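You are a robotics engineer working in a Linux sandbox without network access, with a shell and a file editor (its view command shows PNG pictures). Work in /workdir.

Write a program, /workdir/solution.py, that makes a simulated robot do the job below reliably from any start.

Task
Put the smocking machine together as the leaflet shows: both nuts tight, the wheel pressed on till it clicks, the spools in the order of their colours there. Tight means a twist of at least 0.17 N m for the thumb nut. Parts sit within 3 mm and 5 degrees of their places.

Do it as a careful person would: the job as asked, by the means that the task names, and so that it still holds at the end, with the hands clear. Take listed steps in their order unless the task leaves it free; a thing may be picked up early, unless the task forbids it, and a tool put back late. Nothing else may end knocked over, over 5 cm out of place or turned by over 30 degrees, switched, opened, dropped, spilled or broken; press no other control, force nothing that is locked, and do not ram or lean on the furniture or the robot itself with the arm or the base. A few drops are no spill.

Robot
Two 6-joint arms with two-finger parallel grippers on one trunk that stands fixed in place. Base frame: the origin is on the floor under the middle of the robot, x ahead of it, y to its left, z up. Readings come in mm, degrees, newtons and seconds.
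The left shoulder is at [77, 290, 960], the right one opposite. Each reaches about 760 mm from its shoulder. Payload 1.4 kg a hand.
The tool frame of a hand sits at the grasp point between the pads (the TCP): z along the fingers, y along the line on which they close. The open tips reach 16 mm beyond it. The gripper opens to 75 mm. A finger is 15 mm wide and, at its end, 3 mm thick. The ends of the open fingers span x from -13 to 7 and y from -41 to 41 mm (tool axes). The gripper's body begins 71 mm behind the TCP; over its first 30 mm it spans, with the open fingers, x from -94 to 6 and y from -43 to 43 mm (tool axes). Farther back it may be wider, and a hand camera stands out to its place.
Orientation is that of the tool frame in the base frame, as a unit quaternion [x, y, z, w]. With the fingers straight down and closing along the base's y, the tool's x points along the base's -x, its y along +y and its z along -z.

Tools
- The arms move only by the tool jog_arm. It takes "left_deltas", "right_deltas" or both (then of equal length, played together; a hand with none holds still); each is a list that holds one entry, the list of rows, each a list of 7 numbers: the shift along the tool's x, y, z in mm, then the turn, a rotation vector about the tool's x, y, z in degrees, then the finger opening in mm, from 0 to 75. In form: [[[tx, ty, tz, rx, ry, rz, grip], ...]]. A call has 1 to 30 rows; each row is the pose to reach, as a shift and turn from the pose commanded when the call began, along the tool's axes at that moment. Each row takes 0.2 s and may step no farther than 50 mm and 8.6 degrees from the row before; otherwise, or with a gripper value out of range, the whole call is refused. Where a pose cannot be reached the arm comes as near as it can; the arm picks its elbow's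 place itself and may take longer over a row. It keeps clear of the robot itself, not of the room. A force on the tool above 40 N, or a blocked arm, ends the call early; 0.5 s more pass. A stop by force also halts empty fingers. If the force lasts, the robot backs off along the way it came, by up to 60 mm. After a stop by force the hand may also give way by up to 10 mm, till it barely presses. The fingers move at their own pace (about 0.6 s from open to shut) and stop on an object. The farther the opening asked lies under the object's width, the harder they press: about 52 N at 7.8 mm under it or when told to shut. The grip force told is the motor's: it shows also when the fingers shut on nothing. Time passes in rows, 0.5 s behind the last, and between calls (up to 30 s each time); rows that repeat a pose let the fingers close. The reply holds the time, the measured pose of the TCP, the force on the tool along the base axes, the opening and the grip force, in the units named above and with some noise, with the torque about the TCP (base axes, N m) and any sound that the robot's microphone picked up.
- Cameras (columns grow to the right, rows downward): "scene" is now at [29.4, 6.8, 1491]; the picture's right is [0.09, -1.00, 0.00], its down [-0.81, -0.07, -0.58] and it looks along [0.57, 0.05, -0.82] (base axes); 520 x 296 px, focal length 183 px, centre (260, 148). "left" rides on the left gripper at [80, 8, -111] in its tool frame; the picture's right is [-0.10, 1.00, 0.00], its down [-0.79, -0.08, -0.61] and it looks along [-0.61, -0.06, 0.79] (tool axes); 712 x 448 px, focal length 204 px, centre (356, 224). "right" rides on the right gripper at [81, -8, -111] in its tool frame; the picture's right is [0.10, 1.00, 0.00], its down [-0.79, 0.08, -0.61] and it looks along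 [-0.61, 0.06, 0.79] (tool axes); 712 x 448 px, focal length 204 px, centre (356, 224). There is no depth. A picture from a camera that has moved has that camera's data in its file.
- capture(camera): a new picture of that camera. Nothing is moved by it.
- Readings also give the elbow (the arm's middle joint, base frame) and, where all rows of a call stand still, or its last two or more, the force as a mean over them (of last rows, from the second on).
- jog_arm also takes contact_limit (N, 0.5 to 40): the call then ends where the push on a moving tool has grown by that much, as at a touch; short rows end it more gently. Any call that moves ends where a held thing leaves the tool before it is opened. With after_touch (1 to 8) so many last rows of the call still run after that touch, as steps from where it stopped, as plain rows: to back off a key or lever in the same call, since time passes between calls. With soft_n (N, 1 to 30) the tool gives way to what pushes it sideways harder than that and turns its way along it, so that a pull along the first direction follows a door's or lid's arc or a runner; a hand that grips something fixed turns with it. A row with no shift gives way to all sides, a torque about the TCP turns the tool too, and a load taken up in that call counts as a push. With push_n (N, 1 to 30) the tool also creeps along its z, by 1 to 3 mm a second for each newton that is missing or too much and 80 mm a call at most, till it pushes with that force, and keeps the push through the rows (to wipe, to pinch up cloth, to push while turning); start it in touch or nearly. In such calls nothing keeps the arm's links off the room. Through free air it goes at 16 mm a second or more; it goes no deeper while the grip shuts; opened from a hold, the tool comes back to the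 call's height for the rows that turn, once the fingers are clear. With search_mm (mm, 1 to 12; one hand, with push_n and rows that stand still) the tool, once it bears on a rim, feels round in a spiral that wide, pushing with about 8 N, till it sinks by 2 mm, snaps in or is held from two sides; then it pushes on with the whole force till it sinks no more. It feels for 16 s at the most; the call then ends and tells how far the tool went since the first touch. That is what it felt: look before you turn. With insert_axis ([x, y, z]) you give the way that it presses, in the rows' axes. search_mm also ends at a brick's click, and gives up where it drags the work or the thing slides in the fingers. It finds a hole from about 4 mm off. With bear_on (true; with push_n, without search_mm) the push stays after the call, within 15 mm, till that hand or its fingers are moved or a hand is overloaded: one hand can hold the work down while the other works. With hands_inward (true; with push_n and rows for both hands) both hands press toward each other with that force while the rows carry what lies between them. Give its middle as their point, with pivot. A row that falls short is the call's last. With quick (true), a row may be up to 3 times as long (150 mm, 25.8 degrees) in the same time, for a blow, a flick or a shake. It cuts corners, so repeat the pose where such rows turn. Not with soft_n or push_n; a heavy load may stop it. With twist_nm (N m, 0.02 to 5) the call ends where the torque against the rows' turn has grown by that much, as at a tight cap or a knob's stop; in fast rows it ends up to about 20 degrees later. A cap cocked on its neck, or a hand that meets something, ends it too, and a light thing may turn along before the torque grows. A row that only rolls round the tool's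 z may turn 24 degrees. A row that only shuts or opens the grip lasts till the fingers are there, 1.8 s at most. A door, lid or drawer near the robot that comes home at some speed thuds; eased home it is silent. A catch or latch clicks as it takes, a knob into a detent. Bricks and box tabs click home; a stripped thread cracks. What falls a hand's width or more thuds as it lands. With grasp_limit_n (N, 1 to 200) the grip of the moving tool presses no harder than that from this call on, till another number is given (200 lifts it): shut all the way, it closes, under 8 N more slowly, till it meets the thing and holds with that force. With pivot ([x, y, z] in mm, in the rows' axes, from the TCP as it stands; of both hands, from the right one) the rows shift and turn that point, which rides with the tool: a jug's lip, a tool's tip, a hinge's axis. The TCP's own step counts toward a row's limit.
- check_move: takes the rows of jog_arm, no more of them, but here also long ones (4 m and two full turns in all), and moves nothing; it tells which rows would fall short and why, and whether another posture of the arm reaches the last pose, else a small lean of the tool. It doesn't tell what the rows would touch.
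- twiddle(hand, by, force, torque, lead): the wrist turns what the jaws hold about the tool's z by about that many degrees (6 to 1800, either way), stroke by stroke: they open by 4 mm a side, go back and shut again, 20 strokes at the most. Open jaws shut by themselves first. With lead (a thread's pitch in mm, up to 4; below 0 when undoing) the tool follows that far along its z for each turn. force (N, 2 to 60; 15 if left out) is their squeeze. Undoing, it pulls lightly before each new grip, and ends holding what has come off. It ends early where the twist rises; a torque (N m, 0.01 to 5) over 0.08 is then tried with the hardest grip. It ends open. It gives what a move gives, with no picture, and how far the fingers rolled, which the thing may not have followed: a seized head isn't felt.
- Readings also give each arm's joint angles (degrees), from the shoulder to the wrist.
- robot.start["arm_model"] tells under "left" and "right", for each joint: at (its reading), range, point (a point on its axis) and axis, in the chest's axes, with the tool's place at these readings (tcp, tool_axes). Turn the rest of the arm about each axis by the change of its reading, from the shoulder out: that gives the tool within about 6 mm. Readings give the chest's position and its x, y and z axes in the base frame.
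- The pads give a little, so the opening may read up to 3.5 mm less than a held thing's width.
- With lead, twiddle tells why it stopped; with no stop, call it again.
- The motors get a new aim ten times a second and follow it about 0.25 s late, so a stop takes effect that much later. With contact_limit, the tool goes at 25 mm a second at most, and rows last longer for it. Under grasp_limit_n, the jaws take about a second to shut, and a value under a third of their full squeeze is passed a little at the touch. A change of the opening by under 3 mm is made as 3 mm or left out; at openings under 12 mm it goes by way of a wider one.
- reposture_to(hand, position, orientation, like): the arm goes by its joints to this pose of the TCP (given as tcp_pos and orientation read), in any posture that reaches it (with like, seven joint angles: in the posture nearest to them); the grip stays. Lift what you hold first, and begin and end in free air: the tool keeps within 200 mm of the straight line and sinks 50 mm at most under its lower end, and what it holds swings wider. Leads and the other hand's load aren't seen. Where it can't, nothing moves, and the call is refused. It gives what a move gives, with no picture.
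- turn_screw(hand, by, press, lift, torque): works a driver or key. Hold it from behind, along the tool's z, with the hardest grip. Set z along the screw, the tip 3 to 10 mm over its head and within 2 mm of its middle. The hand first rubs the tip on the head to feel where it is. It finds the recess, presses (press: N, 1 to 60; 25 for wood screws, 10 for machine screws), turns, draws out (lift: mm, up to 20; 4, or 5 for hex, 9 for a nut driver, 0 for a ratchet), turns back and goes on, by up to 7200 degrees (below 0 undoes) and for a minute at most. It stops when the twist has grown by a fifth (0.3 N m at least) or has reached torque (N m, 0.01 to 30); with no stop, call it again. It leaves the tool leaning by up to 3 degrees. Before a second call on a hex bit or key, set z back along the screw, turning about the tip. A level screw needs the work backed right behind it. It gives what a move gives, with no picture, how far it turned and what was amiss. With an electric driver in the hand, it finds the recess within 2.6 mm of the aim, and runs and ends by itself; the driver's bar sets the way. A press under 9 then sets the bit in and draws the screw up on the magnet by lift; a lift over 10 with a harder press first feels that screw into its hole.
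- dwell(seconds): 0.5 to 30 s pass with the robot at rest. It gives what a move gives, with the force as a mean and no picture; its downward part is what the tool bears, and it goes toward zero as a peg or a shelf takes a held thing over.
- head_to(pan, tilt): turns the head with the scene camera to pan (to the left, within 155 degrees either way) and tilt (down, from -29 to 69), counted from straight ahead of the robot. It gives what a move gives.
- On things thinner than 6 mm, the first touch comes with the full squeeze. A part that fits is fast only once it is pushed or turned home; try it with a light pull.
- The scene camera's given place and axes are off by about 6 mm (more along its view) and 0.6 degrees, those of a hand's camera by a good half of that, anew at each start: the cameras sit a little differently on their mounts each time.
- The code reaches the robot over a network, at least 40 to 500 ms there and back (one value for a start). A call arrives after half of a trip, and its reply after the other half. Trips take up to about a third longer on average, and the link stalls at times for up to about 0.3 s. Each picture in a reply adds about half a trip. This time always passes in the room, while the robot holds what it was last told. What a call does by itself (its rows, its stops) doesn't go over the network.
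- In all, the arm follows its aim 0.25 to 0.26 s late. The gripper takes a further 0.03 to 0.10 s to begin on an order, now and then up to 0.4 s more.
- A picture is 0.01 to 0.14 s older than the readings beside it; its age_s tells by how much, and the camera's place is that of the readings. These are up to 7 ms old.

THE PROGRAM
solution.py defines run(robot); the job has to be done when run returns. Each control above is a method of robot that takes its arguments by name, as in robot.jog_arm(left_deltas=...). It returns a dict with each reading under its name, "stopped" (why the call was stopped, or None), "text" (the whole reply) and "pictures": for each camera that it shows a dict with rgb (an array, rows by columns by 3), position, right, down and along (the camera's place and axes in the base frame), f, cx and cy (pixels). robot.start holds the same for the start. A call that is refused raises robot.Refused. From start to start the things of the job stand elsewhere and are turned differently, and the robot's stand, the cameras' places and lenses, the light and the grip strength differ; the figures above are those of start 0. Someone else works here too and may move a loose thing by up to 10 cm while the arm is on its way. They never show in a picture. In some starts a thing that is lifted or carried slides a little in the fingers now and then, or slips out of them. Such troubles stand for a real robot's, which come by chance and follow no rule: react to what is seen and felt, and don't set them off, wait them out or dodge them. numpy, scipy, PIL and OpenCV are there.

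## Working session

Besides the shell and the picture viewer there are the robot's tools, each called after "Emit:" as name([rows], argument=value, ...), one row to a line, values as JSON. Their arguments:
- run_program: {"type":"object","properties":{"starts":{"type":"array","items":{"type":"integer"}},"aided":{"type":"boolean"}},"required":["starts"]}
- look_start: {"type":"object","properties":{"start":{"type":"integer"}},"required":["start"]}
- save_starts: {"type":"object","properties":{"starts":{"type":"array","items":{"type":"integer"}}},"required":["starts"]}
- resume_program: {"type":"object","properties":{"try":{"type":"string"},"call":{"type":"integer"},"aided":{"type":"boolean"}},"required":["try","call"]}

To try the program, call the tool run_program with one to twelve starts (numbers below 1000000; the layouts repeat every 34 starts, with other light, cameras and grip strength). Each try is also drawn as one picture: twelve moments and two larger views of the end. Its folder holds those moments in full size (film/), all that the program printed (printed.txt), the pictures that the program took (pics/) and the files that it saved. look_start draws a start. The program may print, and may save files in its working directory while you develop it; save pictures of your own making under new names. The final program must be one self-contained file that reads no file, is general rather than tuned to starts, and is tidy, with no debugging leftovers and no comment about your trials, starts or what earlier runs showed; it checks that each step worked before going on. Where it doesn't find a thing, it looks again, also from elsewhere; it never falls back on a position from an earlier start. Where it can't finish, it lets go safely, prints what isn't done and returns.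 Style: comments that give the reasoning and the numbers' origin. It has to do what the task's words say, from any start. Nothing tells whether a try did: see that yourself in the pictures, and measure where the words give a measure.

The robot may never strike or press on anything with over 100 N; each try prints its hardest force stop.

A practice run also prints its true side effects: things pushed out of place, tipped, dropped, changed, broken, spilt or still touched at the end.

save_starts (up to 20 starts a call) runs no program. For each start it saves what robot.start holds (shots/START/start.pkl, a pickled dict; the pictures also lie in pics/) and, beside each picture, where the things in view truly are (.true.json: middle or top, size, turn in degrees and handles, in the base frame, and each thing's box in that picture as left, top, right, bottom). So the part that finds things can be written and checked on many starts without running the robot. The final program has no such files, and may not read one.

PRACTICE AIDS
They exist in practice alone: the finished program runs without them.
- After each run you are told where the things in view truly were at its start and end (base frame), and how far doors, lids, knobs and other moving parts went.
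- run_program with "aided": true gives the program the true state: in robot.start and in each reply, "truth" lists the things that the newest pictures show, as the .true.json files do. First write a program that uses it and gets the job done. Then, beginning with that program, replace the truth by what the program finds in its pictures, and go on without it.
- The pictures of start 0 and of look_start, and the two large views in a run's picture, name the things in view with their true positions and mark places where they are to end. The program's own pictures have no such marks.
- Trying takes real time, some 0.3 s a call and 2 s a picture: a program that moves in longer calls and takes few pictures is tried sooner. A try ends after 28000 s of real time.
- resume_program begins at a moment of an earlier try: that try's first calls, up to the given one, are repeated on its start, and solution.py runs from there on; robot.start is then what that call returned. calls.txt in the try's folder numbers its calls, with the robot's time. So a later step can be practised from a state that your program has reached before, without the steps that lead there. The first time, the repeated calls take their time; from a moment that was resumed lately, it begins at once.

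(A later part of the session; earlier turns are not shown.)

Emit:
run_program(starts=[136,138,139,141,144,149,151,155,157,161,162,166], aided=true)

```text
start 136: the program ran to its end; ended at 2418 s after 950 calls; force stops 0; side effects: none; picture: runs/031_start136/film.png
truly, at the start (base frame, mm): slotted cheek middle [560.0, 185.0, 793.0], turned -90.0 degrees; bearing block middle [504.0, 254.0, 756.0], turned 25.0 degrees; top strap middle [343.0, -80.0, 753.0], turned 135.0 degrees; slotted cheek middle [560.0, 115.0, 793.0], turned -90.0 degrees; bearing block middle [422.0, 226.0, 756.0], turned 157.0 degrees; top strap middle [398.0, -201.0, 753.0], turned -159.0 degrees; drive roller middle [510.0, -360.0, 767.0], turned 180.0 degrees; top roller middle [580.0, -350.0, 767.0], turned 180.0 degrees; gathering spool middle [388.0, 75.0, 764.0], turned -25.0 degrees; gathering spool middle [475.0, 334.0, 751.0], turned -8.0 degrees; gathering spool middle [576.0, 40.0, 764.0], turned 97.0 degrees; gathering spool middle [351.0, 222.0, 764.0], turned 149.0 degrees; gathering spool middle [561.0, 240.0, 764.0], turned -17.0 degrees; thumb nut middle [469.0, -250.0, 756.0], turned -95.0 degrees; thumb nut middle [365.0, -371.0, 756.0], turned -153.0 degrees; hand wheel middle [386.0, -420.0, 773.0], turned 180.0 degrees
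truly, at the end (base frame, mm): slotted cheek middle [537.0, -15.0, 795.0], turned -90.0 degrees; bearing block middle [537.0, -15.0, 800.0], turned 90.0 degrees; top strap middle [538.0, -16.0, 824.0], turned 90.0 degrees; slotted cheek middle [537.0, -185.0, 795.0], turned -90.0 degrees; bearing block middle [537.0, -186.0, 800.0], turned 90.0 degrees; top strap middle [538.0, -185.0, 824.0], turned -90.0 degrees; drive roller middle [537.0, -110.0, 787.0], turned 0.0 degrees; top roller middle [537.0, -103.0, 813.0], turned 0.0 degrees; gathering spool middle [465.0, -21.0, 780.0], turned -65.0 degrees; gathering spool middle [466.0, -59.0, 780.0], turned -19.0 degrees; gathering spool middle [437.0, 247.0, 764.0], turned -144.0 degrees; gathering spool middle [464.0, -140.0, 780.0], turned 29.0 degrees; gathering spool middle [466.0, -180.0, 780.0], turned 43.0 degrees; thumb nut middle [553.0, -185.0, 836.0], turned -150.0 degrees; thumb nut middle [554.0, -15.0, 836.0], turned -45.0 degrees; hand wheel middle [537.0, -210.0, 787.0], turned 180.0 degrees
right cheek: the right hand does not get to its place
left thumb nut: the machine's base is not to be seen
left thumb nut: the machine's base is not to be seen
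left thumb nut: stopped in row 14 (right hand): the held thing left the tool; the commanded pose is now the measured one
left thumb nut: stopped in row 18 (right hand): the held thing left the tool; the commanded pose is now the measured one
SKIP
spool 3 from the left: the left arm does not reach there
spool 3 from the left: the left arm does not reach there
spool 3 from the left: the left arm does not reach there
spool 3 from the left: the left arm does not reach there
SKIP
spool 3 from the left: the left arm does not reach there
SKIP
spool 3 from the left: the left arm does not reach there
SKIP
spool 3 from the left: the left arm does not reach there
SKIP
spool 3 from the left: the left arm does not reach there
SKIP
spool 3 from the left: the left arm does not reach there
SKIP
spool 3 from the left: the left arm does not reach there
SKIP
spool 3 from the left: the left arm does not reach there
SKIP
spool 3 from the left: the left arm does not reach there
SKIP
spool 3 from the left: the left arm does not reach there
SKIP
spool 3 from the left: the left arm does not reach there
SKIP
spool 3 from the left: the left arm does not reach there
SKIP
spool 3 from the left: the left arm does not reach there
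SKIP
spool 3 from the left: the left arm does not reach there
SKIP
spool 3 from the left: the left arm does not reach there
SKIP
spool 3 from the left: the left arm does not reach there
SKIP
spool 3 from the left: the left arm does not reach there
SKIP
spool 3 from the left: the left arm does not reach there
SKIP
spool 3 from the left: the left arm does not reach there
SKIP
spool 3 from the left: the left arm does not reach there
SKIP
spool 3 from the left: the left arm does not reach there
SKIP
spool 3 from the left: the left arm does not reach there
SKIP
spool 3 from the left: the left arm does not reach there
SKIP
spool 3 from the left: the left arm does not reach there
SKIP
spool 3 from the left: the left arm does not reach there
SKIP
spool 3 from the left: the left arm does not reach there
SKIP
the machine is put together
clock 2418 calls 950 real 3971 cpu 407

start 138: the program ran to its end; ended at 3568 s after 1404 calls; force stops 0; side effects: none; picture: runs/031_start138/film.png
truly, at the start (base frame, mm): slotted cheek middle [610.0, 285.0, 793.0], turned -90.0 degrees; bearing block middle [545.0, 328.0, 756.0], turned 47.0 degrees; top strap middle [376.0, 326.0, 753.0], turned -58.0 degrees; slotted cheek middle [610.0, 215.0, 793.0], turned -90.0 degrees; bearing block middle [448.0, 389.0, 756.0], turned 112.0 degrees; top strap middle [631.0, 131.0, 753.0], turned 110.0 degrees; drive roller middle [560.0, -260.0, 767.0], turned 180.0 degrees; top roller middle [630.0, -250.0, 767.0], turned 180.0 degrees; gathering spool middle [475.0, 135.0, 764.0], turned 88.0 degrees; gathering spool middle [472.0, 248.0, 764.0], turned -20.0 degrees; gathering spool middle [558.0, 129.0, 764.0], turned -116.0 degrees; gathering spool middle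 [533.0, 376.0, 764.0], turned 95.0 degrees; gathering spool middle [491.0, 362.0, 764.0], turned -61.0 degrees; thumb nut middle [447.0, -118.0, 756.0], turned -69.0 degrees; thumb nut middle [390.0, -392.0, 756.0], turned -175.0 degrees; hand wheel middle [436.0, -320.0, 773.0], turned 180.0 degrees
truly, at the end (base frame, mm): slotted cheek middle [585.0, 87.0, 795.0], turned -90.0 degrees; bearing block middle [586.0, -85.0, 800.0], turned 90.0 degrees; top strap middle [586.0, 87.0, 824.0], turned -90.0 degrees; slotted cheek middle [586.0, -84.0, 795.0], turned -90.0 degrees; bearing block middle [585.0, 87.0, 800.0], turned 90.0 degrees; top strap middle [586.0, -84.0, 824.0], turned 90.0 degrees; drive roller middle [586.0, -5.0, 787.0], turned 0.0 degrees; top roller middle [586.0, -2.0, 813.0], turned -180.0 degrees; gathering spool middle [514.0, 81.0, 780.0], turned -23.0 degrees; gathering spool middle [513.0, 42.0, 780.0], turned -69.0 degrees; gathering spool middle [513.0, 2.0, 780.0], turned -116.0 degrees; gathering spool middle [514.0, -38.0, 780.0], turned 115.0 degrees; gathering spool middle [514.0, -78.0, 780.0], turned -160.0 degrees; thumb nut middle [602.0, -84.0, 836.0], turned -119.0 degrees; thumb nut middle [602.0, 87.0, 836.0], turned -95.0 degrees; hand wheel middle [583.0, -147.0, 767.0], turned 91.0 degrees
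right thumb nut: stopped in row 13 (right hand): the held thing left the tool; the commanded pose is now the measured one
right thumb nut: stopped in row 12 (right hand): the held thing left the tool; the commanded pose is now the measured one
right thumb nut: stopped in row 13 (right hand): the held thing left the tool; the commanded pose is now the measured one
right thumb nut: stopped in row 15 (right hand): the held thing left the tool; the commanded pose is now the measured one
SKIP
left thumb nut: the left thumb nut does not sit right
left thumb nut: the thumb nut is not where it was
left thumb nut: the part for the left thumb nut is missing
left thumb nut: the part for the left thumb nut is missing
SKIP
left thumb nut: the part for the left thumb nut is missing
SKIP
left thumb nut: the left arm does not reach there
SKIP
hand wheel: the wheel has not clicked
hand wheel: the hand wheel is not where it was
hand wheel: the hand wheel is not where it was
hand wheel: the hand wheel is not where it was
SKIP
spool 2 from the left: the spool does not go in
not done: hand wheel
clock 3568 calls 1404 real 5083 cpu 1017

start 139: the program ran to its end; ended at 2451 s after 937 calls; force stops 0; side effects: none; picture: runs/031_start139/film.png
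truly, at the start (base frame, mm): slotted cheek middle [560.0, 235.0, 793.0], turned -90.0 degrees; bearing block middle [483.0, 358.0, 752.0], turned -178.0 degrees; top strap middle [342.0, -46.0, 753.0], turned 104.0 degrees; slotted cheek middle [560.0, 165.0, 793.0], turned -90.0 degrees; bearing block middle [358.0, 384.0, 747.0], turned -150.0 degrees; top strap middle [465.0, 86.0, 753.0], turned -54.0 degrees; drive roller middle [510.0, -310.0, 767.0], turned 180.0 degrees; top roller middle [580.0, -300.0, 767.0], turned 180.0 degrees; gathering spool middle [404.0, -143.0, 764.0], turned 65.0 degrees; gathering spool middle [501.0, 223.0, 764.0], turned 179.0 degrees; gathering spool middle [528.0, 101.0, 764.0], turned -129.0 degrees; gathering spool middle [436.0, 252.0, 764.0], turned -113.0 degrees; gathering spool middle [379.0, 266.0, 764.0], turned 8.0 degrees; thumb nut middle [447.0, -247.0, 756.0], turned 12.0 degrees; thumb nut middle [344.0, -176.0, 756.0], turned -150.0 degrees; hand wheel middle [386.0, -370.0, 773.0], turned 180.0 degrees
truly, at the end (base frame, mm): slotted cheek middle [536.0, 36.0, 795.0], turned -90.0 degrees; bearing block middle [535.0, -134.0, 800.0], turned 90.0 degrees; top strap middle [536.0, -134.0, 824.0], turned 90.0 degrees; slotted cheek middle [536.0, -134.0, 795.0], turned -90.0 degrees; bearing block middle [536.0, 35.0, 800.0], turned -90.0 degrees; top strap middle [536.0, 35.0, 824.0], turned -90.0 degrees; drive roller middle [536.0, -58.0, 787.0], turned 0.0 degrees; top roller middle [535.0, -51.0, 813.0], turned 0.0 degrees; gathering spool middle [463.0, 30.0, 780.0], turned 94.0 degrees; gathering spool middle [464.0, -8.0, 780.0], turned 112.0 degrees; gathering spool middle [463.0, -49.0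, 780.0], turned -159.0 degrees; gathering spool middle [463.0, -89.0, 780.0], turned 128.0 degrees; gathering spool middle [464.0, -129.0, 780.0], turned -114.0 degrees; thumb nut middle [552.0, -134.0, 836.0], turned -57.0 degrees; thumb nut middle [552.0, 36.0, 836.0], turned -164.0 degrees; hand wheel middle [536.0, -194.0, 766.0], turned 74.0 degrees
right cheek: the cheek jams
right bearing block: the bearing block jams
hand wheel: the hand wheel jams
hand wheel: stopped in row 6 (right hand): the arm was blocked; the commanded pose is now the measured one
hand wheel: the hand wheel is not where it was
hand wheel: the hand wheel is not where it was
SKIP
not done: hand wheel
clock 2451 calls 937 real 3898 cpu 336

start 141: the program ran to its end; ended at 644 s after 204 calls; force stops 0; side effects: pl idler is still touched; picture: runs/031_start141/film.png
truly, at the start (base frame, mm): slotted cheek middle [460.0, 285.0, 793.0], turned -90.0 degrees; bearing block middle [391.0, 482.0, 747.0], turned -169.0 degrees; top strap middle [228.0, 280.0, 753.0], turned 115.0 degrees; slotted cheek middle [460.0, 215.0, 793.0], turned -90.0 degrees; bearing block middle [382.0, 428.0, 747.0], turned -91.0 degrees; top strap middle [392.0, 151.0, 753.0], turned 19.0 degrees; drive roller middle [410.0, -260.0, 767.0], turned 180.0 degrees; top roller middle [480.0, -250.0, 767.0], turned 180.0 degrees; gathering spool middle [487.0, 130.0, 764.0], turned 111.0 degrees; gathering spool middle [324.0, 288.0, 764.0], turned 104.0 degrees; gathering spool middle [334.0, 142.0, 764.0], turned -57.0 degrees; gathering spool middle [357.0, 350.0, 764.0], turned -79.0 degrees; gathering spool middle [443.0, 357.0, 764.0], turned 107.0 degrees; thumb nut middle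 [357.0, -157.0, 756.0], turned 102.0 degrees; thumb nut middle [221.0, -21.0, 756.0], turned -161.0 degrees; hand wheel middle [286.0, -320.0, 773.0], turned 180.0 degrees
truly, at the end (base frame, mm): slotted cheek middle [435.0, 85.0, 795.0], turned -90.0 degrees; bearing block middle [435.0, 86.0, 800.0], turned 90.0 degrees; top strap middle [228.0, 280.0, 753.0], turned 115.0 degrees; slotted cheek middle [435.0, -85.0, 795.0], turned -90.0 degrees; bearing block middle [435.0, -84.0, 800.0], turned -90.0 degrees; top strap middle [392.0, 151.0, 753.0], turned 19.0 degrees; drive roller middle [435.0, -9.0, 787.0], turned 180.0 degrees; top roller middle [331.0, -400.0, 943.0], turned 176.0 degrees; gathering spool middle [487.0, 130.0, 764.0], turned 111.0 degrees; gathering spool middle [324.0, 288.0, 764.0], turned 104.0 degrees; gathering spool middle [334.0, 142.0, 764.0], turned -57.0 degrees; gathering spool middle [357.0, 350.0, 764.0], turned -79.0 degrees; gathering spool middle [443.0, 357.0, 764.0], turned 107.0 degrees; thumb nut middle [357.0, -157.0, 756.0], turned 102.0 degrees; thumb nut middle [221.0, -21.0, 756.0], turned -161.0 degrees; hand wheel middle [286.0, -320.0, 773.0], turned 180.0 degrees
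top roller: the top roller jams
top roller: there is no way to put the top roller aside
top roller: there is no way to put the top roller aside
top roller: there is no way to put the top roller aside
top roller: there is no way to put the top roller aside
giving up: there is no way to put the top roller aside
while leaving: there is no way to put the top roller aside
while leaving: there is no way to put the top roller aside
not done: top roller, right top strap, left top strap, right thumb nut, left thumb nut, hand wheel, spool 1 from the left, spool 2 from the left, spool 3 from the left, spool 4 from the left, spool 5 from the left
clock 644 calls 204 real 1220 cpu 213

start 144: the program ran to its end; ended at 2190 s after 837 calls; force stops 0; side effects: none; picture: runs/031_start144/film.png
truly, at the start (base frame, mm): slotted cheek middle [510.0, 335.0, 793.0], turned -90.0 degrees; bearing block middle [439.0, 366.0, 756.0], turned 2.0 degrees; top strap middle [299.0, 105.0, 753.0], turned -146.0 degrees; slotted cheek middle [510.0, 265.0, 793.0], turned -90.0 degrees; bearing block middle [366.0, 342.0, 756.0], turned 149.0 degrees; top strap middle [350.0, -8.0, 753.0], turned -76.0 degrees; drive roller middle [460.0, -210.0, 767.0], turned 180.0 degrees; top roller middle [530.0, -200.0, 767.0], turned 180.0 degrees; gathering spool middle [521.0, 185.0, 764.0], turned -35.0 degrees; gathering spool middle [450.0, 418.0, 764.0], turned -69.0 degrees; gathering spool middle [330.0, 200.0, 764.0], turned -90.0 degrees; gathering spool middle [304.0, 336.0, 764.0], turned -63.0 degrees; gathering spool middle [389.0, 443.0, 764.0], turned -116.0 degrees; thumb nut middle [358.0, -92.0, 756.0], turned -81.0 degrees; thumb nut middle [262.0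, -296.0, 751.0], turned 117.0 degrees; hand wheel middle [336.0, -270.0, 773.0], turned 180.0 degrees
truly, at the end (base frame, mm): slotted cheek middle [485.0, 135.0, 795.0], turned -90.0 degrees; bearing block middle [485.0, 134.0, 800.0], turned 90.0 degrees; top strap middle [485.0, 135.0, 824.0], turned -89.0 degrees; slotted cheek middle [485.0, -34.0, 795.0], turned -90.0 degrees; bearing block middle [485.0, -34.0, 800.0], turned 90.0 degrees; top strap middle [485.0, -35.0, 824.0], turned -90.0 degrees; drive roller middle [485.0, 41.0, 787.0], turned 0.0 degrees; top roller middle [485.0, 51.0, 813.0], turned 0.0 degrees; gathering spool middle [413.0, 131.0, 780.0], turned -25.0 degrees; gathering spool middle [412.0, 91.0, 780.0], turned 71.0 degrees; gathering spool middle [413.0, 52.0, 780.0], turned 99.0 degrees; gathering spool middle [412.0, 11.0, 780.0], turned -34.0 degrees; gathering spool middle [412.0, -29.0, 780.0], turned 53.0 degrees; thumb nut middle [502.0, -34.0, 836.0], turned -117.0 degrees; thumb nut middle [261.0, -296.0, 750.0], turned 118.0 degrees; hand wheel middle [659.0, -18.0, 748.0], turned -149.0 degrees
drive roller: things have moved about the drive roller
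left top strap: the top strap does not go in
left thumb nut: row 19 (row 19: the arm would meet the robot's body; short by 5.0 mm and 0.0 degrees)
left thumb nut: row 19 (row 19: the arm would meet the robot's body; short by 4.0 mm and 0.0 degrees)
left thumb nut: row 16 (row 16: the arm would meet the robot's body; short by 14.0 mm and 0.0 degrees)
left thumb nut: row 16 (row 16: the arm would meet the robot's body; short by 14.0 mm and 0.0 degrees)
SKIP
hand wheel: the wheel has not clicked
hand wheel: the hand wheel is not where it was
hand wheel: the hand wheel is not where it was
hand wheel: the hand wheel is not where it was
SKIP
not done: hand wheel
clock 2190 calls 837 real 3194 cpu 428

start 149: the program ran to its end; ended at 2568 s after 904 calls; force stops 0; side effects: none; picture: runs/031_start149/film.png
truly, at the start (base frame, mm): slotted cheek middle [510.0, 235.0, 793.0], turned -90.0 degrees; bearing block middle [500.0, 333.0, 756.0], turned -40.0 degrees; top strap middle [258.0, 313.0, 751.0], turned -103.0 degrees; slotted cheek middle [510.0, 165.0, 793.0], turned -90.0 degrees; bearing block middle [403.0, 361.0, 747.0], turned -94.0 degrees; top strap middle [399.0, 139.0, 753.0], turned 31.0 degrees; drive roller middle [460.0, -310.0, 767.0], turned 180.0 degrees; top roller middle [530.0, -300.0, 767.0], turned 180.0 degrees; gathering spool middle [437.0, 87.0, 764.0], turned -164.0 degrees; gathering spool middle [399.0, 223.0, 764.0], turned 128.0 degrees; gathering spool middle [503.0, 99.0, 764.0], turned 104.0 degrees; gathering spool middle [427.0, 287.0, 764.0], turned 110.0 degrees; gathering spool middle [441.0, 346.0, 764.0], turned 42.0 degrees; thumb nut middle [417.0, -238.0, 756.0], turned 110.0 degrees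; thumb nut middle [319.0, -150.0, 756.0], turned 129.0 degrees; hand wheel middle [336.0, -370.0, 773.0], turned 180.0 degrees
truly, at the end (base frame, mm): slotted cheek middle [485.0, 36.0, 795.0], turned -90.0 degrees; bearing block middle [485.0, -134.0, 800.0], turned -90.0 degrees; top strap middle [486.0, 36.0, 824.0], turned 90.0 degrees; slotted cheek middle [485.0, -134.0, 795.0], turned -90.0 degrees; bearing block middle [485.0, 36.0, 800.0], turned 90.0 degrees; top strap middle [485.0, -135.0, 824.0], turned 90.0 degrees; drive roller middle [485.0, -56.0, 787.0], turned 180.0 degrees; top roller middle [486.0, -47.0, 813.0], turned 180.0 degrees; gathering spool middle [415.0, 31.0, 780.0], turned -172.0 degrees; gathering spool middle [414.0, -10.0, 780.0], turned 88.0 degrees; gathering spool middle [413.0, -48.0, 780.0], turned 3.0 degrees; gathering spool middle [413.0, -89.0, 780.0], turned -18.0 degrees; gathering spool middle [413.0, -128.0, 780.0], turned 42.0 degrees; thumb nut middle [502.0, -134.0, 836.0], turned 57.0 degrees; thumb nut middle [502.0, 36.0, 836.0], turned 127.0 degrees; hand wheel middle [469.0, -195.0, 771.0], turned 36.0 degrees
hand wheel: the hand wheel jams
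hand wheel: the wheel has not clicked
hand wheel: the hand wheel is not where it was
hand wheel: the hand wheel is not where it was
SKIP
not done: hand wheel
clock 2568 calls 904 real 3989 cpu 361

start 151: the program ran to its end; ended at 596 s after 236 calls; force stops 0; side effects: none; picture: runs/031_start151/film.png
truly, at the start (base frame, mm): slotted cheek middle [560.0, 235.0, 793.0], turned -90.0 degrees; bearing block middle [540.0, 345.0, 756.0], turned 33.0 degrees; top strap middle [351.0, -56.0, 753.0], turned -28.0 degrees; slotted cheek middle [560.0, 165.0, 793.0], turned -90.0 degrees; bearing block middle [373.0, 286.0, 756.0], turned -125.0 degrees; top strap middle [430.0, 136.0, 753.0], turned 86.0 degrees; drive roller middle [510.0, -310.0, 767.0], turned 180.0 degrees; top roller middle [580.0, -300.0, 767.0], turned 180.0 degrees; gathering spool middle [532.0, 78.0, 764.0], turned 101.0 degrees; gathering spool middle [567.0, 284.0, 764.0], turned 108.0 degrees; gathering spool middle [458.0, 89.0, 764.0], turned -128.0 degrees; gathering spool middle [493.0, 365.0, 755.0], turned -123.0 degrees; gathering spool middle [453.0, 285.0, 764.0], turned 27.0 degrees; thumb nut middle [446.0, -195.0, 756.0], turned -66.0 degrees; thumb nut middle [670.0, -280.0, 747.0], turned -128.0 degrees; hand wheel middle [386.0, -370.0, 773.0], turned 180.0 degrees
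truly, at the end (base frame, mm): slotted cheek middle [535.0, 35.0, 795.0], turned -90.0 degrees; bearing block middle [540.0, 345.0, 756.0], turned 33.0 degrees; top strap middle [351.0, -56.0, 753.0], turned -28.0 degrees; slotted cheek middle [535.0, -135.0, 795.0], turned -90.0 degrees; bearing block middle [375.0, 289.0, 756.0], turned -119.0 degrees; top strap middle [430.0, 136.0, 753.0], turned 86.0 degrees; drive roller middle [534.0, -60.0, 787.0], turned 0.0 degrees; top roller middle [580.0, -300.0, 767.0], turned 180.0 degrees; gathering spool middle [532.0, 78.0, 764.0], turned 101.0 degrees; gathering spool middle [567.0, 284.0, 764.0], turned 108.0 degrees; gathering spool middle [458.0, 89.0, 764.0], turned -128.0 degrees; gathering spool middle [493.0, 365.0, 755.0], turned -123.0 degrees; gathering spool middle [453.0, 285.0, 764.0], turned 27.0 degrees; thumb nut middle [446.0, -195.0, 756.0], turned -66.0 degrees; thumb nut middle [670.0, -280.0, 747.0], turned -128.0 degrees; hand wheel middle [386.0, -370.0, 773.0], turned 180.0 degrees
right bearing block: the fingers did not get hold of the bearing block
right bearing block: the fingers did not get hold of the bearing block
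right bearing block: the fingers did not get hold of the bearing block
right bearing block: the fingers did not get hold of the bearing block
right bearing block: the fingers did not get hold of the bearing block
giving up: the fingers did not get hold of the bearing block
not done: right bearing block, left bearing block, top roller, right top strap, left top strap, right thumb nut, left thumb nut, hand wheel, spool 1 from the left, spool 2 from the left, spool 3 from the left, spool 4 from the left, spool 5 from the left
clock 596 calls 236 real 1339 cpu 317

start 155: the program ran to its end; ended at 2286 s after 866 calls; force stops 0; side effects: none; picture: runs/031_start155/film.png
truly, at the start (base frame, mm): slotted cheek middle [510.0, 135.0, 793.0], turned -90.0 degrees; bearing block middle [376.0, 164.0, 756.0], turned -6.0 degrees; top strap middle [288.0, 162.0, 753.0], turned -37.0 degrees; slotted cheek middle [510.0, 65.0, 793.0], turned -90.0 degrees; bearing block middle [433.0, 214.0, 756.0], turned -114.0 degrees; top strap middle [446.0, 16.0, 753.0], turned -15.0 degrees; drive roller middle [460.0, -410.0, 767.0], turned 180.0 degrees; top roller middle [530.0, -400.0, 767.0], turned 180.0 degrees; gathering spool middle [515.0, -7.0, 764.0], turned 110.0 degrees; gathering spool middle [354.0, 248.0, 764.0], turned -139.0 degrees; gathering spool middle [344.0, -230.0, 764.0], turned 25.0 degrees; gathering spool middle [478.0, 186.0, 764.0], turned -164.0 degrees; gathering spool middle [434.0, 132.0, 764.0], turned 146.0 degrees; thumb nut middle [344.0, -290.0, 756.0], turned 151.0 degrees; thumb nut middle [345.0, -563.0, 752.0], turned -1.0 degrees; hand wheel middle [336.0, -470.0, 773.0], turned 180.0 degrees
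truly, at the end (base frame, mm): slotted cheek middle [486.0, -63.0, 795.0], turned -90.0 degrees; top strap middle [485.0, -64.0, 824.0], turned -91.0 degrees; slotted cheek middle [486.0, -233.0, 795.0], turned -90.0 degrees; bearing block middle [485.0, -64.0, 800.0], turned -90.0 degrees; top strap middle [486.0, -234.0, 824.0], turned -90.0 degrees; drive roller middle [486.0, -157.0, 787.0], turned 180.0 degrees; top roller middle [486.0, -149.0, 813.0], turned 0.0 degrees; gathering spool middle [412.0, -68.0, 780.0], turned -161.0 degrees; gathering spool middle [413.0, -108.0, 780.0], turned 99.0 degrees; gathering spool middle [414.0, -148.0, 780.0], turned 45.0 degrees; gathering spool middle [413.0, -188.0, 780.0], turned 66.0 degrees; gathering spool middle [413.0, -229.0, 780.0], turned 157.0 degrees; thumb nut middle [503.0, -233.0, 836.0], turned 136.0 degrees; thumb nut middle [502.0, -63.0, 836.0], turned 89.0 degrees; hand wheel middle [481.0, -298.0, 767.0], turned 70.0 degrees; smocking machine base middle [460.0, -148.0, 768.0], turned -90.0 degrees
left thumb nut: row 11 (row 11: joint 4 at its end (1 is at the shoulder); short by 6.0 mm and 3.0 degrees)
hand wheel: the hand wheel jams
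hand wheel: stopped in row 6 (right hand): the arm was blocked; the commanded pose is now the measured one
hand wheel: the hand wheel is not where it was
hand wheel: the hand wheel is not where it was
SKIP
spool 2 from the left: the spool is not where it was
not done: hand wheel
clock 2286 calls 866 real 3439 cpu 334

start 157: the program ran to its end; ended at 2582 s after 976 calls; force stops 0; side effects: none; picture: runs/031_start157/film.png
truly, at the start (base frame, mm): slotted cheek middle [610.0, 135.0, 793.0], turned -90.0 degrees; bearing block middle [472.0, 200.0, 756.0], turned 50.0 degrees; top strap middle [351.0, 100.0, 747.0], turned 11.0 degrees; slotted cheek middle [610.0, 65.0, 793.0], turned -90.0 degrees; bearing block middle [401.0, 216.0, 756.0], turned 18.0 degrees; top strap middle [525.0, -12.0, 753.0], turned -6.0 degrees; drive roller middle [560.0, -410.0, 767.0], turned 180.0 degrees; top roller middle [630.0, -400.0, 767.0], turned 180.0 degrees; gathering spool middle [620.0, 14.0, 764.0], turned 96.0 degrees; gathering spool middle [553.0, 292.0, 755.0], turned 32.0 degrees; gathering spool middle [430.0, 0.0, 764.0], turned -90.0 degrees; gathering spool middle [580.0, 210.0, 764.0], turned -110.0 degrees; gathering spool middle [542.0, 341.0, 755.0], turned -122.0 degrees; thumb nut middle [506.0, -359.0, 756.0], turned -169.0 degrees; thumb nut middle [512.0, -563.0, 752.0], turned -177.0 degrees; hand wheel middle [436.0, -470.0, 773.0], turned 180.0 degrees
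truly, at the end (base frame, mm): slotted cheek middle [586.0, -64.0, 795.0], turned -90.0 degrees; bearing block middle [586.0, -235.0, 800.0], turned 90.0 degrees; top strap middle [586.0, -65.0, 824.0], turned -90.0 degrees; slotted cheek middle [586.0, -235.0, 795.0], turned -90.0 degrees; bearing block middle [585.0, -65.0, 800.0], turned 90.0 degrees; top strap middle [586.0, -235.0, 824.0], turned 90.0 degrees; drive roller middle [585.0, -158.0, 787.0], turned 180.0 degrees; top roller middle [586.0, -151.0, 813.0], turned 0.0 degrees; gathering spool middle [513.0, -69.0, 780.0], turned 76.0 degrees; gathering spool middle [514.0, -110.0, 780.0], turned 84.0 degrees; gathering spool middle [514.0, -149.0, 780.0], turned 142.0 degrees; gathering spool middle [515.0, -190.0, 780.0], turned 173.0 degrees; gathering spool middle [513.0, -229.0, 780.0], turned -20.0 degrees; thumb nut middle [602.0, -235.0, 836.0], turned 121.0 degrees; thumb nut middle [602.0, -65.0, 836.0], turned -168.0 degrees; hand wheel middle [586.0, -259.0, 787.0], turned 0.0 degrees
right bearing block: the bearing block does not go in
right bearing block: the bearing block does not go in
right thumb nut: stopped in row 21 (right hand): the held thing left the tool; the commanded pose is now the measured one
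right thumb nut: stopped in row 22 (right hand): the held thing left the tool; the commanded pose is now the measured one
the machine is put together
clock 2582 calls 976 real 3961 cpu 371

start 161: the program ran to its end; ended at 510 s after 127 calls; force stops 0; side effects: pl drive is still touched; picture: runs/031_start161/film.png
truly, at the start (base frame, mm): slotted cheek middle [610.0, 285.0, 793.0], turned -90.0 degrees; bearing block middle [423.0, 326.0, 756.0], turned 167.0 degrees; slotted cheek middle [610.0, 215.0, 793.0], turned -90.0 degrees; bearing block middle [523.0, 463.0, 747.0], turned -160.0 degrees; top strap middle [586.0, 161.0, 753.0], turned 58.0 degrees; drive roller middle [560.0, -260.0, 767.0], turned 180.0 degrees; top roller middle [630.0, -250.0, 767.0], turned 180.0 degrees; gathering spool middle [430.0, 200.0, 764.0], turned -90.0 degrees; gathering spool middle [485.0, 392.0, 764.0], turned -93.0 degrees; gathering spool middle [488.0, 170.0, 764.0], turned 174.0 degrees; gathering spool middle [444.0, 476.0, 755.0], turned -41.0 degrees; gathering spool middle [466.0, 273.0, 764.0], turned 52.0 degrees; thumb nut middle [424.0, -121.0, 756.0], turned 12.0 degrees; thumb nut middle [701.0, -313.0, 752.0], turned -94.0 degrees; hand wheel middle [437.0, -320.0, 773.0], turned 180.0 degrees; smocking parts board middle [530.0, 0.0, 753.0], turned -90.0 degrees
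truly, at the end (base frame, mm): slotted cheek middle [585.0, 84.0, 795.0], turned -90.0 degrees; top strap middle [660.0, 331.0, 753.0], turned -2.0 degrees; slotted cheek middle [585.0, -86.0, 795.0], turned -90.0 degrees; top strap middle [586.0, 161.0, 753.0], turned 58.0 degrees; drive roller middle [323.0, -400.0, 946.0], turned 162.0 degrees; top roller middle [630.0, -250.0, 767.0], turned 180.0 degrees; gathering spool middle [430.0, 200.0, 764.0], turned -90.0 degrees; gathering spool middle [485.0, 392.0, 764.0], turned -93.0 degrees; gathering spool middle [488.0, 170.0, 764.0], turned 174.0 degrees; gathering spool middle [444.0, 476.0, 755.0], turned -41.0 degrees; gathering spool middle [466.0, 273.0, 764.0], turned 52.0 degrees; thumb nut middle [424.0, -121.0, 756.0], turned 12.0 degrees; thumb nut middle [701.0, -313.0, 752.0], turned -94.0 degrees; hand wheel middle [436.0, -320.0, 773.0], turned 180.0 degrees
drive roller: the machine's base is not to be seen
drive roller: there is no way to put the drive roller aside
drive roller: there is no way to put the drive roller aside
drive roller: there is no way to put the drive roller aside
drive roller: there is no way to put the drive roller aside
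giving up: there is no way to put the drive roller aside
while leaving: there is no way to put the drive roller aside
while leaving: there is no way to put the drive roller aside
not done: drive roller, right bearing block, left bearing block, top roller, right top strap, left top strap, right thumb nut, left thumb nut, hand wheel, spool 1 from the left, spool 2 from the left, spool 3 from the left, spool 4 from the left, spool 5 from the left
clock 510 calls 127 real 1360 cpu 283 base [ 0. -1.] yaw -90.0 worst left thumb nut 282.6, top roller 257.2, right top strap 257.1

start 162: the program ran to its end; ended at 154 s after 56 calls; force stops 0; side effects: none; picture: runs/031_start162/film.png
truly, at the start (base frame, mm): slotted cheek middle [460.0, 285.0, 793.0], turned -90.0 degrees; bearing block middle [407.0, 413.0, 751.0], turned 153.0 degrees; top strap middle [203.0, 230.0, 747.0], turned -177.0 degrees; slotted cheek middle [460.0, 215.0, 793.0], turned -90.0 degrees; bearing block middle [409.0, 473.0, 747.0], turned -162.0 degrees; top strap middle [483.0, 131.0, 753.0], turned -108.0 degrees; drive roller middle [410.0, -260.0, 767.0], turned 180.0 degrees; top roller middle [480.0, -250.0, 767.0], turned 180.0 degrees; gathering spool middle [296.0, 156.0, 764.0], turned -36.0 degrees; gathering spool middle [262.0, 399.0, 764.0], turned -145.0 degrees; gathering spool middle [360.0, 178.0, 764.0], turned -134.0 degrees; gathering spool middle [316.0, 251.0, 764.0], turned -6.0 degrees; gathering spool middle [325.0, 385.0, 764.0], turned 27.0 degrees; thumb nut middle [276.0, -93.0, 756.0], turned 94.0 degrees; thumb nut middle [257.0, -9.0, 756.0], turned -159.0 degrees; hand wheel middle [287.0, -320.0, 773.0], turned 180.0 degrees
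truly, at the end (base frame, mm): slotted cheek middle [460.0, 285.0, 793.0], turned -90.0 degrees; bearing block middle [407.0, 413.0, 751.0], turned 153.0 degrees; top strap middle [203.0, 230.0, 747.0], turned -177.0 degrees; slotted cheek middle [460.0, 215.0, 793.0], turned -90.0 degrees; bearing block middle [409.0, 473.0, 747.0], turned -162.0 degrees; top strap middle [483.0, 131.0, 753.0], turned -108.0 degrees; drive roller middle [410.0, -260.0, 767.0], turned 180.0 degrees; top roller middle [480.0, -250.0, 767.0], turned 180.0 degrees; gathering spool middle [296.0, 156.0, 764.0], turned -36.0 degrees; gathering spool middle [262.0, 399.0, 764.0], turned -145.0 degrees; gathering spool middle [360.0, 178.0, 764.0], turned -134.0 degrees; gathering spool middle [316.0, 251.0, 764.0], turned -6.0 degrees; gathering spool middle [325.0, 385.0, 764.0], turned 27.0 degrees; thumb nut middle [276.0, -93.0, 756.0], turned 94.0 degrees; thumb nut middle [257.0, -9.0, 756.0], turned -159.0 degrees; hand wheel middle [287.0, -320.0, 773.0], turned 180.0 degrees
giving up: row 6 (row 6: the arm would meet the robot's body; short by 13.0 mm and 0.0 degrees)
not done: right cheek, left cheek, drive roller, right bearing block, left bearing block, top roller, right top strap, left top strap, right thumb nut, left thumb nut, hand wheel, spool 1 from the left, spool 2 from the left, spool 3 from the left, spool 4 from the left, spool 5 from the left
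clock 154 calls 56 real 452 cpu 64

start 166: the program ran to its end; ended at 425 s after 180 calls; force stops 0; side effects: pl block0 is still touched; picture: runs/031_start166/film.png
truly, at the start (base frame, mm): slotted cheek middle [510.0, 285.0, 793.0], turned -90.0 degrees; bearing block middle [467.0, 366.0, 756.0], turned -66.0 degrees; top strap middle [254.0, -19.0, 747.0], turned -11.0 degrees; slotted cheek middle [510.0, 215.0, 793.0], turned -90.0 degrees; bearing block middle [505.0, 383.0, 756.0], turned -89.0 degrees; top strap middle [480.0, 143.0, 753.0], turned 41.0 degrees; drive roller middle [460.0, -260.0, 767.0], turned 180.0 degrees; top roller middle [530.0, -250.0, 767.0], turned 180.0 degrees; gathering spool middle [330.0, 200.0, 764.0], turned -90.0 degrees; gathering spool middle [327.0, 398.0, 764.0], turned 144.0 degrees; gathering spool middle [402.0, 150.0, 764.0], turned -91.0 degrees; gathering spool middle [386.0, 294.0, 764.0], turned -78.0 degrees; gathering spool middle [404.0, 432.0, 755.0], turned 151.0 degrees; thumb nut middle [323.0, -189.0, 756.0], turned 99.0 degrees; thumb nut middle [257.0, 44.0, 747.0], turned -33.0 degrees; hand wheel middle [336.0, -320.0, 773.0], turned 180.0 degrees
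truly, at the end (base frame, mm): slotted cheek middle [485.0, 85.0, 795.0], turned -90.0 degrees; bearing block middle [334.0, 393.0, 927.0], turned -94.0 degrees; top strap middle [254.0, -19.0, 747.0], turned -11.0 degrees; slotted cheek middle [486.0, -85.0, 795.0], turned -90.0 degrees; bearing block middle [505.0, 383.0, 756.0], turned -89.0 degrees; top strap middle [480.0, 143.0, 753.0], turned 41.0 degrees; drive roller middle [485.0, -13.0, 787.0], turned 0.0 degrees; top roller middle [530.0, -250.0, 767.0], turned 180.0 degrees; gathering spool middle [330.0, 200.0, 764.0], turned -90.0 degrees; gathering spool middle [327.0, 398.0, 764.0], turned 144.0 degrees; gathering spool middle [402.0, 150.0, 764.0], turned -91.0 degrees; gathering spool middle [386.0, 294.0, 764.0], turned -78.0 degrees; gathering spool middle [404.0, 432.0, 755.0], turned 151.0 degrees; thumb nut middle [323.0, -189.0, 756.0], turned 99.0 degrees; thumb nut middle [257.0, 44.0, 747.0], turned -33.0 degrees; hand wheel middle [337.0, -320.0, 773.0], turned 180.0 degrees
right bearing block: the bearing block jams
right bearing block: row 19 (row 19: the arm would meet the robot's body; short by 13.0 mm and 0.0 degrees)
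right bearing block: row 2 (row 2: the arm would meet the robot's body; short by 10.0 mm and 0.0 degrees)
right bearing block: row 2 (row 2: the arm would meet the robot's body; short by 12.0 mm and 0.0 degrees)
right bearing block: row 2 (row 2: the arm would meet the robot's body; short by 12.0 mm and 0.0 degrees)
giving up: row 2 (row 2: the arm would meet the robot's body; short by 12.0 mm and 0.0 degrees)
while leaving: row 1 (row 1: the arm would meet the robot's body; short by 4.0 mm and 0.0 degrees)
while leaving: row 2 (row 2: the arm would meet the robot's body; short by 13.0 mm and 1.0 degrees)
not done: right bearing block, left bearing block, top roller, right top strap, left top strap, right thumb nut, left thumb nut, hand wheel, spool 1 from the left, spool 2 from the left, spool 3 from the left, spool 4 from the left, spool 5 from the left
clock 425 calls 180 real 987 cpu 154
```

```bash
cd /workdir; for s in 136 157 138 139; do echo "== $s"; awk '/===== hand wheel/{f=1} /DONE hand wheel|TROUBLE hand wheel the (wheel has|hand wheel is not)/{if(f){print; exit}} f' runs/031_start$s/trace.txt | grep -v "^look\|  base\|  miss\|^sits\|^sight" | cut -c1-190 | sed 's/ alt [^]]*]//' | head -40; done
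```

```text
== 136
===== hand wheel [-123.6  -319.09  773.15] right 2.5 to [  25.9  -109.69  786.99] call 673
  width 42.7 44.0 [-0.97  0.45 -0.24]
  hold 0.70 128 [ 0.   0.3 -0.6  0.5  0.   0. ] 42.7 [ 3.8 -5.5 -3.3] #686 T(0.1 -1.0 0.1)
  hold 0.74 136 [ 0.1  0.2 -0.5  0.3  0.  -0. ] 42.7 [-0.9  0.8  1.7] #688 T(-0.0 -0.6 0.7)
  hold 0.74 135 [ 0.1  0.1 -0.5  0.3  0.  -0. ] 42.7 [ 7.8 -2.2 -3.2] #690 T(0.6 -0.6 0.7)
  hold 0.74 136 [ 0.   0.2 -0.3  0.2  0.  -0. ] 42.7 [ 2.7  0.2 -2.1] #692 T(1.1 -0.8 0.4)
  rim 10 [0. 0. 0.] 1.5 [ 2.7  0.2 -2.1] [ 0.24 -0.14  0.6 ]
  hold 0.73 134 [ 0.1  0.1 -0.4  0.3  0.  -0.1] 42.7 [ 6.5 -2.1 -2.8] #694 T(0.4 -1.1 0.4)
  seat 1.2 [ 6.5 -2.1 -2.8]
backing [(-80, 65, 260, np.float64(34.453194440298525), np.float64(42.010185909869506), np.float64(0.782372673255771))]
  press 3 [-1.19 -0.47 -1.  ] [1.15 0.46 1.58] [ 1.16 -0.18  1.64 -0.65 -0.55 -0.29] [ 0.45  0.48 -0.08 -0.05 -0.05  0.07] 
  press 7 [-9.37 -0.89 -2.29] [-4.41  4.02  2.48] [ 3.45 -3.32  4.27 -0.8  -0.61 -0.38] [ 0.98  3.2   0.91  0.68 -0.25  0.18] 
  press 11 [ 2.33 -6.62 -1.84] [-1.4   6.53  1.99] [-0.52 -3.36  0.85 -0.62  0.75 -0.26] [ 0.43  4.67 -0.13  0.81 -0.14  0.31] 
  press 15 [-5.68 -8.93 -3.53] [-4.98 10.41  1.5 ] [ 1.63 -4.08  3.49 -0.81  0.26 -0.31] [ 0.62  5.17  0.1   0.88 -0.15  0.29] 
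  press 19 [ -2.22 -11.49  -3.06] [ 3.71 11.14  0.54] [-1.85 -3.98  4.53 -1.38  1.05 -0.96] [ 1.16  5.53  0.62  0.99 -0.13  0.35] 
!! call 705 snap None
  press 23 [  2.23 -13.9   -4.92] [-8.51 15.35  4.08] [-2.77 -9.46 13.14 -3.08  1.14 -2.65] [ 0.84  7.05  1.55  1.7  -0.23  0.31] snap
  hold 0.71 126 [ 0.  -0.4  0.2 -0.3  0.   0.1] 42.7 [-4.3  0.7 -0.3] #708 T(0.0 0.1 -0.9)
  roller off 6.2008135896305845
  hold 0.73 135 [-0.  -0.4  0.3 -0.4  0.   0.1] 42.7 [ 6.3  1.5 -1.4] #710 T(0.1 -0.4 -0.1)
  roller off 4.719975561646663
  hold 0.71 132 [ 0.  -0.4  0.3 -0.4  0.   0.1] 42.7 [ 3.3  2.3 -1.3] #712 T(-0.0 -0.2 -0.2)
  roller off 2.509488209913755
  hold 0.63 117 [ 0.  -0.3  0.2 -0.4  0.   0.1] 42.7 [-6.3  4.5 -1. ] #714 T(-0.1 -0.4 -0.3)
  roller off 1.7315802063883723
DONE hand wheel 718 1902.0
== 157
===== hand wheel [-123.16 -319.96  772.42] right 3.6 to [  24.87 -109.41  786.96] call 764
  width 42.9 44.0 [-1.03  0.54  0.16]
  hold 0.73 176 [ 0.1 -0.3 -0.   0.3  0.  -0.1] 42.9 [ 4.5 -3.2 -2.8] #778 T(0.8 0.4 1.5)
  hold 0.75 181 [ 0.1 -0.2  0.   0.5  0.  -0. ] 42.9 [-1.3  0.3  2.8] #780 T(0.5 0.3 1.3)
  hold 0.74 169 [ 0.1 -0.2 -0.1  0.4  0.  -0.1] 42.9 [ 8.9 -1.2 -2.1] #782 T(-0.5 0.5 1.8)
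  hold 0.67 109 [ 0.1 -0.3 -0.1  0.6  0.   0. ] 42.9 [ 7.  -2.4 -2.6] #784 T(-0.3 0.1 2.3)
  rim 10 [0. 0. 0.] 2.5 [ 7.  -2.4 -2.6] [-0.45  0.05 -0.91]
  hold 0.64 98 [ 0.1 -0.5 -0.2  0.7  0.   0.1] 42.9 [-0.3 -3.5 -2.3] #786 T(-0.2 0.7 1.9)
  seat 2.2 [-0.3 -3.5 -2.3]
backing [(-70, 60, 260, np.float64(26.279852160416667), np.float64(33.893077510541616), np.float64(0.8121742483898235))]
  press 3 [-2.83 -0.44 -1.64] [ 3.76  0.89 -3.23] [-1.67 -1.91 -0.57 -0.71  0.06 -0.57] [ 0.2   0.27 -0.17 -0.03 -0.01  0.03] 
  press 7 [-6.19 -3.31 -1.96] [-11.75   7.51   3.57] [ 5.51 -4.16  9.61 -1.21 -0.71 -0.57] [ 0.19  2.55 -0.89  0.73  0.07  0.21] 
  press 11 [-11.63  -6.62  -3.16] [7.8  6.66 0.94] [ 4.36 -4.36  8.73 -2.53 -0.75 -0.45] [ 0.3   3.41 -0.95  1.15  0.02  0.36] 
  press 15 [ -6.63 -10.57  -3.75] [1.87 9.72 3.42] [ 4.83 -5.91 10.61 -2.68 -0.94 -0.54] [-0.22  5.59  0.19  1.95 -0.1   0.54] 
  press 19 [-10.37 -13.31  -3.83] [-2.03 14.77  3.83] [ 4.4  -6.77 10.65 -2.97 -0.94 -0.6 ] [ 0.12  6.36 -0.19  2.22 -0.04  0.71] 
!! call 797 snap None
  press 23 [  7.71 -20.17  -3.14] [-0.81 17.27  3.02] [ 3.8  -7.5  10.89 -3.1  -0.61 -0.64] [-0.71  7.65 -0.73  2.86 -0.39  0.86] snap
  hold 0.72 83 [ 0.1  0.4 -0.3 -0.1  0.  -0. ] 42.9 [-1.7 -1.7  1.3] #800 T(-0.3 -0.4 1.7)
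  roller off 4.327941973123771
  hold 0.71 89 [ 0.1  0.2 -0.4  0.2  0.  -0. ] 42.9 [6.8 0.6 0. ] #802 T(-0.4 -0.9 1.7)
  roller off 3.857054121324964
  hold 0.69 80 [ 0.1  0.5 -0.3 -0.2  0.  -0.1] 42.9 [-10.8   5.7   0.7] #804 T(0.4 -0.8 1.7)
  roller off 4.429437416079324
  hold 0.78 103 [ 0.1  0.3 -0.5  0.1  0.   0. ] 42.9 [-1.3  3.9  0. ] #806 T(0.2 -0.6 1.8)
  roller off 3.1967477624313574
DONE hand wheel 810 2160.1
== 138
===== hand wheel [-123.7  -319.86  772.7 ] right 3.0 to [  25.72 -110.    786.99] call 995
  width 42.8 44.0 [-0.13 -0.04 -0.43]
  hold 0.83 156 [ 0.  -0.3 -0.4 -0.7  0.  -0. ] 42.8 [ 5.4 -3.1 -3.9] #1007 T(0.2 -0.0 1.5)
  hold 0.69 129 SLID [ 1.   1.1 -6.7  0.7  0.   0. ] 42.8 [-9.8  0.3  2.2] #1009 T(-0.8 -2.0 7.5)
  hold 0.86 151 [ 0.   0.  -0.1 -0.  -0.  -0. ] 42.8 [ 8.  -0.9 -3.7] #1011 T(-0.9 -1.7 7.8)
  hold 0.86 151 [ 0.  -0.  -0.1 -0.1 -0.  -0. ] 42.8 [-1.8 -1.7 -0.6] #1013 T(-0.7 -1.7 8.0)
  rim 10 [0. 0. 0.] 6.0 [-1.8 -1.7 -0.6] [-1.98  0.04 -0.92]
  hold 0.86 151 [ 0.   0.  -0.1 -0.1 -0.  -0. ] 42.8 [ 8.7 -5.7 -1.1] #1015 T(-1.0 -1.0 8.1)
  seat 5.7 [ 8.7 -5.7 -1.1]
  hold 0.86 150 [ 0.1 -0.  -0.1 -0.1 -0.  -0. ] 42.8 [-2.8 -3.2  1.9] #1017 T(-1.1 -1.5 8.3)
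  seat 4.2 [-2.8 -3.2  1.9]
  hold 0.83 146 [ 0.   0.  -0.1 -0.  -0.  -0. ] 42.8 [ 2.8 -4.2 -2.9] #1019 T(-0.8 -1.4 7.6)
  seat 3.4 [ 2.8 -4.2 -2.9]
backing [(-70, 65, 260, np.float64(30.482850406353137), np.float64(43.816699405486816), np.float64(1.0220065001681278))]
  press 3 [-4.19 -3.03  1.73] [ 6.28  3.34 -2.98] [-3.44  0.96 -2.55 -0.24  0.4   0.  ] [ 1.61 -0.02  1.98 -0.09 -0.13 -0.  ] 
  press 7 [-5.18 -7.21 -0.73] [-1.8   5.81  0.55] [ 2.95  0.76  4.9  -0.31 -0.65 -0.03] [-0.07  0.03  1.5   0.1  -0.   -0.02] 
  press 11 [  7.8  -11.49  -0.23] [2.22 9.41 0.11] [-3.99  0.02 -2.24 -0.37  0.67 -0.16] [-0.56  0.62  1.12  0.4   0.25 -0.08] 
  press 15 [  8.47 -14.05  -1.45] [-9.08 12.09  3.16] [ 5.05 -0.53  7.16 -0.6  -0.88 -0.3 ] [-0.03  0.65  1.86  0.49  0.46 -0.07] 
  press 19 [  7.85 -18.59  -0.3 ] [ 5.16 17.45 -2.12] [-7.33 -1.33 -3.55 -0.84  1.24 -0.6 ] [-0.81  1.08  1.38  0.9   0.42 -0.  ] 
  press 23 [  1.86 -19.91  -1.6 ] [-8.7  14.61  3.44] [-1.72 -7.87 13.49 -3.    0.17 -2.61] [-0.85  4.58  5.25  2.06  0.19  0.42] 
  press 27 [  5.97 -24.68  -0.76] [-0.16 19.92  6.9 ] [-4.31 -8.73 11.96 -4.55 -0.37 -3.24] [-1.12  4.79  5.95  2.37  0.19  0.36] 
  press 31 [  5.91 -27.39  -0.92] [-8.29 23.91  5.64] [-4.46 -9.8  11.64 -5.13  0.03 -3.69] [-1.39  5.08  6.27  2.6   0.31  0.34] 
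  press 35 [ -6.02 -30.07  -3.13] [ 3.7  26.99  2.94] [ -4.9  -10.52  11.86  -5.37  -0.13  -3.86] [-2.02  6.95  6.48  3.49  0.23  0.61] 
  press 39 [ -1.8  -32.25  -4.41] [-7.55 29.44  2.7 ] [ -5.01 -10.79  12.29  -5.53   0.4   -4.  ] [-2.14  7.14  7.91  3.59  0.42  0.64] 
  press 43 [  4.06 -36.88  -0.23] [-5.18 32.54  3.37] [ -5.32 -11.38  11.75  -5.66   0.34  -4.17] [-3.47  9.8  14.11  4.94  0.68  0.9 ] 
TROUBLE hand wheel the wheel has not clicked 1037 2636.3
== 139
===== hand wheel [-123.59 -319.68  772.63] right 2.5 to [  25.78 -110.74  786.95] call 626
  width 42.9 44.0 [ 2.25 -0.61 -0.7 ]
  hold 0.79 102 [-0.  -0.1 -0.3 -0.1 -0.   0. ] 42.9 [ 2.9 -1.6 -2.8] #640 T(-0.0 -0.3 1.8)
  hold 0.70 92 [ 0.  -0.  -0.3 -0.   0.  -0. ] 42.9 [-7.5  0.4  2.2] #642 T(0.4 -0.9 1.4)
  hold 0.68 89 [ 0.   0.  -0.2 -0.1 -0.  -0.1] 42.9 [ 9.  -1.2 -3.2] #644 T(0.5 -0.7 1.3)
  hold 0.71 93 [ 0.  -0.  -0.3 -0.1  0.  -0. ] 42.9 [-9.  -2.6  0.5] #646 T(0.4 -0.2 2.2)
  rim 10 [0. 0. 0.] 6.6 [-9.  -2.6  0.5] [0.15 0.05 4.99]
  hold 0.68 89 [ 0.   0.  -0.4 -0.   0.  -0.1] 42.9 [ 5.7 -5.3  0. ] #648 T(0.7 -1.0 1.9)
  seat 5.8 [ 5.7 -5.3  0. ]
  hold 0.71 93 [ 0.  -0.  -0.3 -0.1  0.  -0. ] 42.9 [-0.5 -3.5  1.1] #650 T(0.6 -0.6 2.0)
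  seat 4.2 [-0.5 -3.5  1.1]
  hold 0.69 91 [ 0.  -0.  -0.4 -0.1  0.  -0. ] 42.9 [-7.7 -4.5 -1.8] #652 T(0.3 -0.8 1.9)
  seat 4.1 [-7.7 -4.5 -1.8]
TROUBLE hand wheel the hand wheel jams 653 1750.4
  hold 0.80 105 [-0.  -0.  -0.3 -0.1  0.  -0. ] 42.9 [-2.8  1.5  2.4] #657 T(0.5 0.1 1.9)
===== hand wheel [ -75.55 -220.07  770.54] right 2.5 to [  25.54 -110.65  786.95] call 693
  width 42.5 44.0 [ 2.82 -1.25 -0.74]
  hold 0.68 87 [ 0.1  0.2 -0.5 -0.2  0.1  0.1] 42.5 [ 0.2  0.4 -4.7] #710 T(0.5 -0.9 0.6)
  hold 0.57 72 SLID [-0.1  0.9 -8.7  1.6 -0.   0.1] 42.5 [-5.5  0.8  1.4] #712 T(0.1 -2.1 8.6)
  hold 0.93 105 [ 0.  -0.  -0.2  0.  -0.   0. ] 42.5 [ 4.  -1.1 -2.8] #714 T(0.8 -2.0 8.5)
  hold 0.92 104 [ 0.  -0.  -0.2  0.1 -0.   0.1] 42.5 [ 4.7 -2.6 -1.9] #716 T(-0.0 -1.7 9.2)
  rim 10 [0. 0. 0.] 3.3 [ 4.7 -2.6 -1.9] [-1.97  0.01  1.04]
  hold 0.91 103 [ 0.  -0.  -0.2  0.1 -0.   0.1] 42.5 [-3.2 -3.3 -2.5] #718 T(0.2 -1.6 8.8)
  seat 3.4 [-3.2 -3.3 -2.5]
backing [(-80, 60, 260, np.float64(31.284760173980466), np.float64(32.62438811592892), np.float64(0.7578152376115155))]
  press 3 [-8.99 -1.87  0.34] [-0.75  2.58 -1.64] [-2.65  0.2   0.7  -0.37  0.13 -0.46] [ 0.46  0.38  0.02 -0.02  0.06  0.03] 
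  press 7 [-4.07 -7.28 -1.38] [-5.25  5.64  2.39] [ 3.09 -0.29  3.03 -0.62 -0.68 -0.43] [ 0.18  0.6   0.53  0.45  0.12 -0.05] 
  press 11 [  2.77 -10.22  -0.58] [ 7.74  8.13 -2.46] [-4.77 -0.96 -2.19 -0.72  1.15 -0.47] [ 0.46  0.49  0.45  0.53  0.12 -0.1 ] 
  press 15 [  0.39 -14.94  -2.45] [-6.43 12.99  1.47] [ 1.39 -2.36  5.8  -0.98  0.32 -0.44] [ 0.56  0.85  0.9   1.04  0.23 -0.18] 
  press 19 [  8.94 -19.75  -1.5 ] [ 7.22 15.72 -1.  ] [-5.06 -2.03  0.05 -1.42  1.53 -0.15] [-0.18  1.75  1.2   1.57  0.13 -0.2 ] 
  press 23 [ -4.86 -21.73  -3.94] [-2.96 19.47 -1.09] [-5.17 -2.76  2.08 -1.06  2.17 -0.41] [ 0.98  2.66  2.59  1.65  0.38 -0.07] 
  press 27 [ -0.44 -23.17  -2.15] [-9.72 21.68  1.02] [-3.97 -4.12  2.41 -0.84  2.19 -0.86] [ 0.91 11.07 11.51  5.29  0.39  0.09] 
  press 31 [  8.41 -27.65  -2.66] [ 1.33 24.1  -2.03] [-4.17 -4.75  2.56 -1.29  2.3  -0.81] [ 0.58 11.49 12.3   6.08  0.23 -0.02] 
  press 35 [ -0.09 -28.81  -3.24] [ 6.39 25.75 -2.65] [-4.34 -4.27  3.13 -1.36  2.14 -0.78] [ 1.05 11.85 13.29  6.29  0.19 -0.02] 
  press 39 [ -7.41 -32.09  -2.71] [-8.94 30.69 -1.27] [-4.92 -5.37  2.57 -1.5   2.33 -1.02] [ 0.81 13.29 15.09  6.81  0.33  0.03] 
!! call 734 None stopped in row 6 (right hand): the arm was blocked; the commanded pose is now the measured one
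TROUBLE hand wheel stopped in row 6 (right hand): the arm was blocked; the commanded pose is now the measured one 736 1947.7
TROUBLE hand wheel the hand wheel is not where it was 762 2015.5
```

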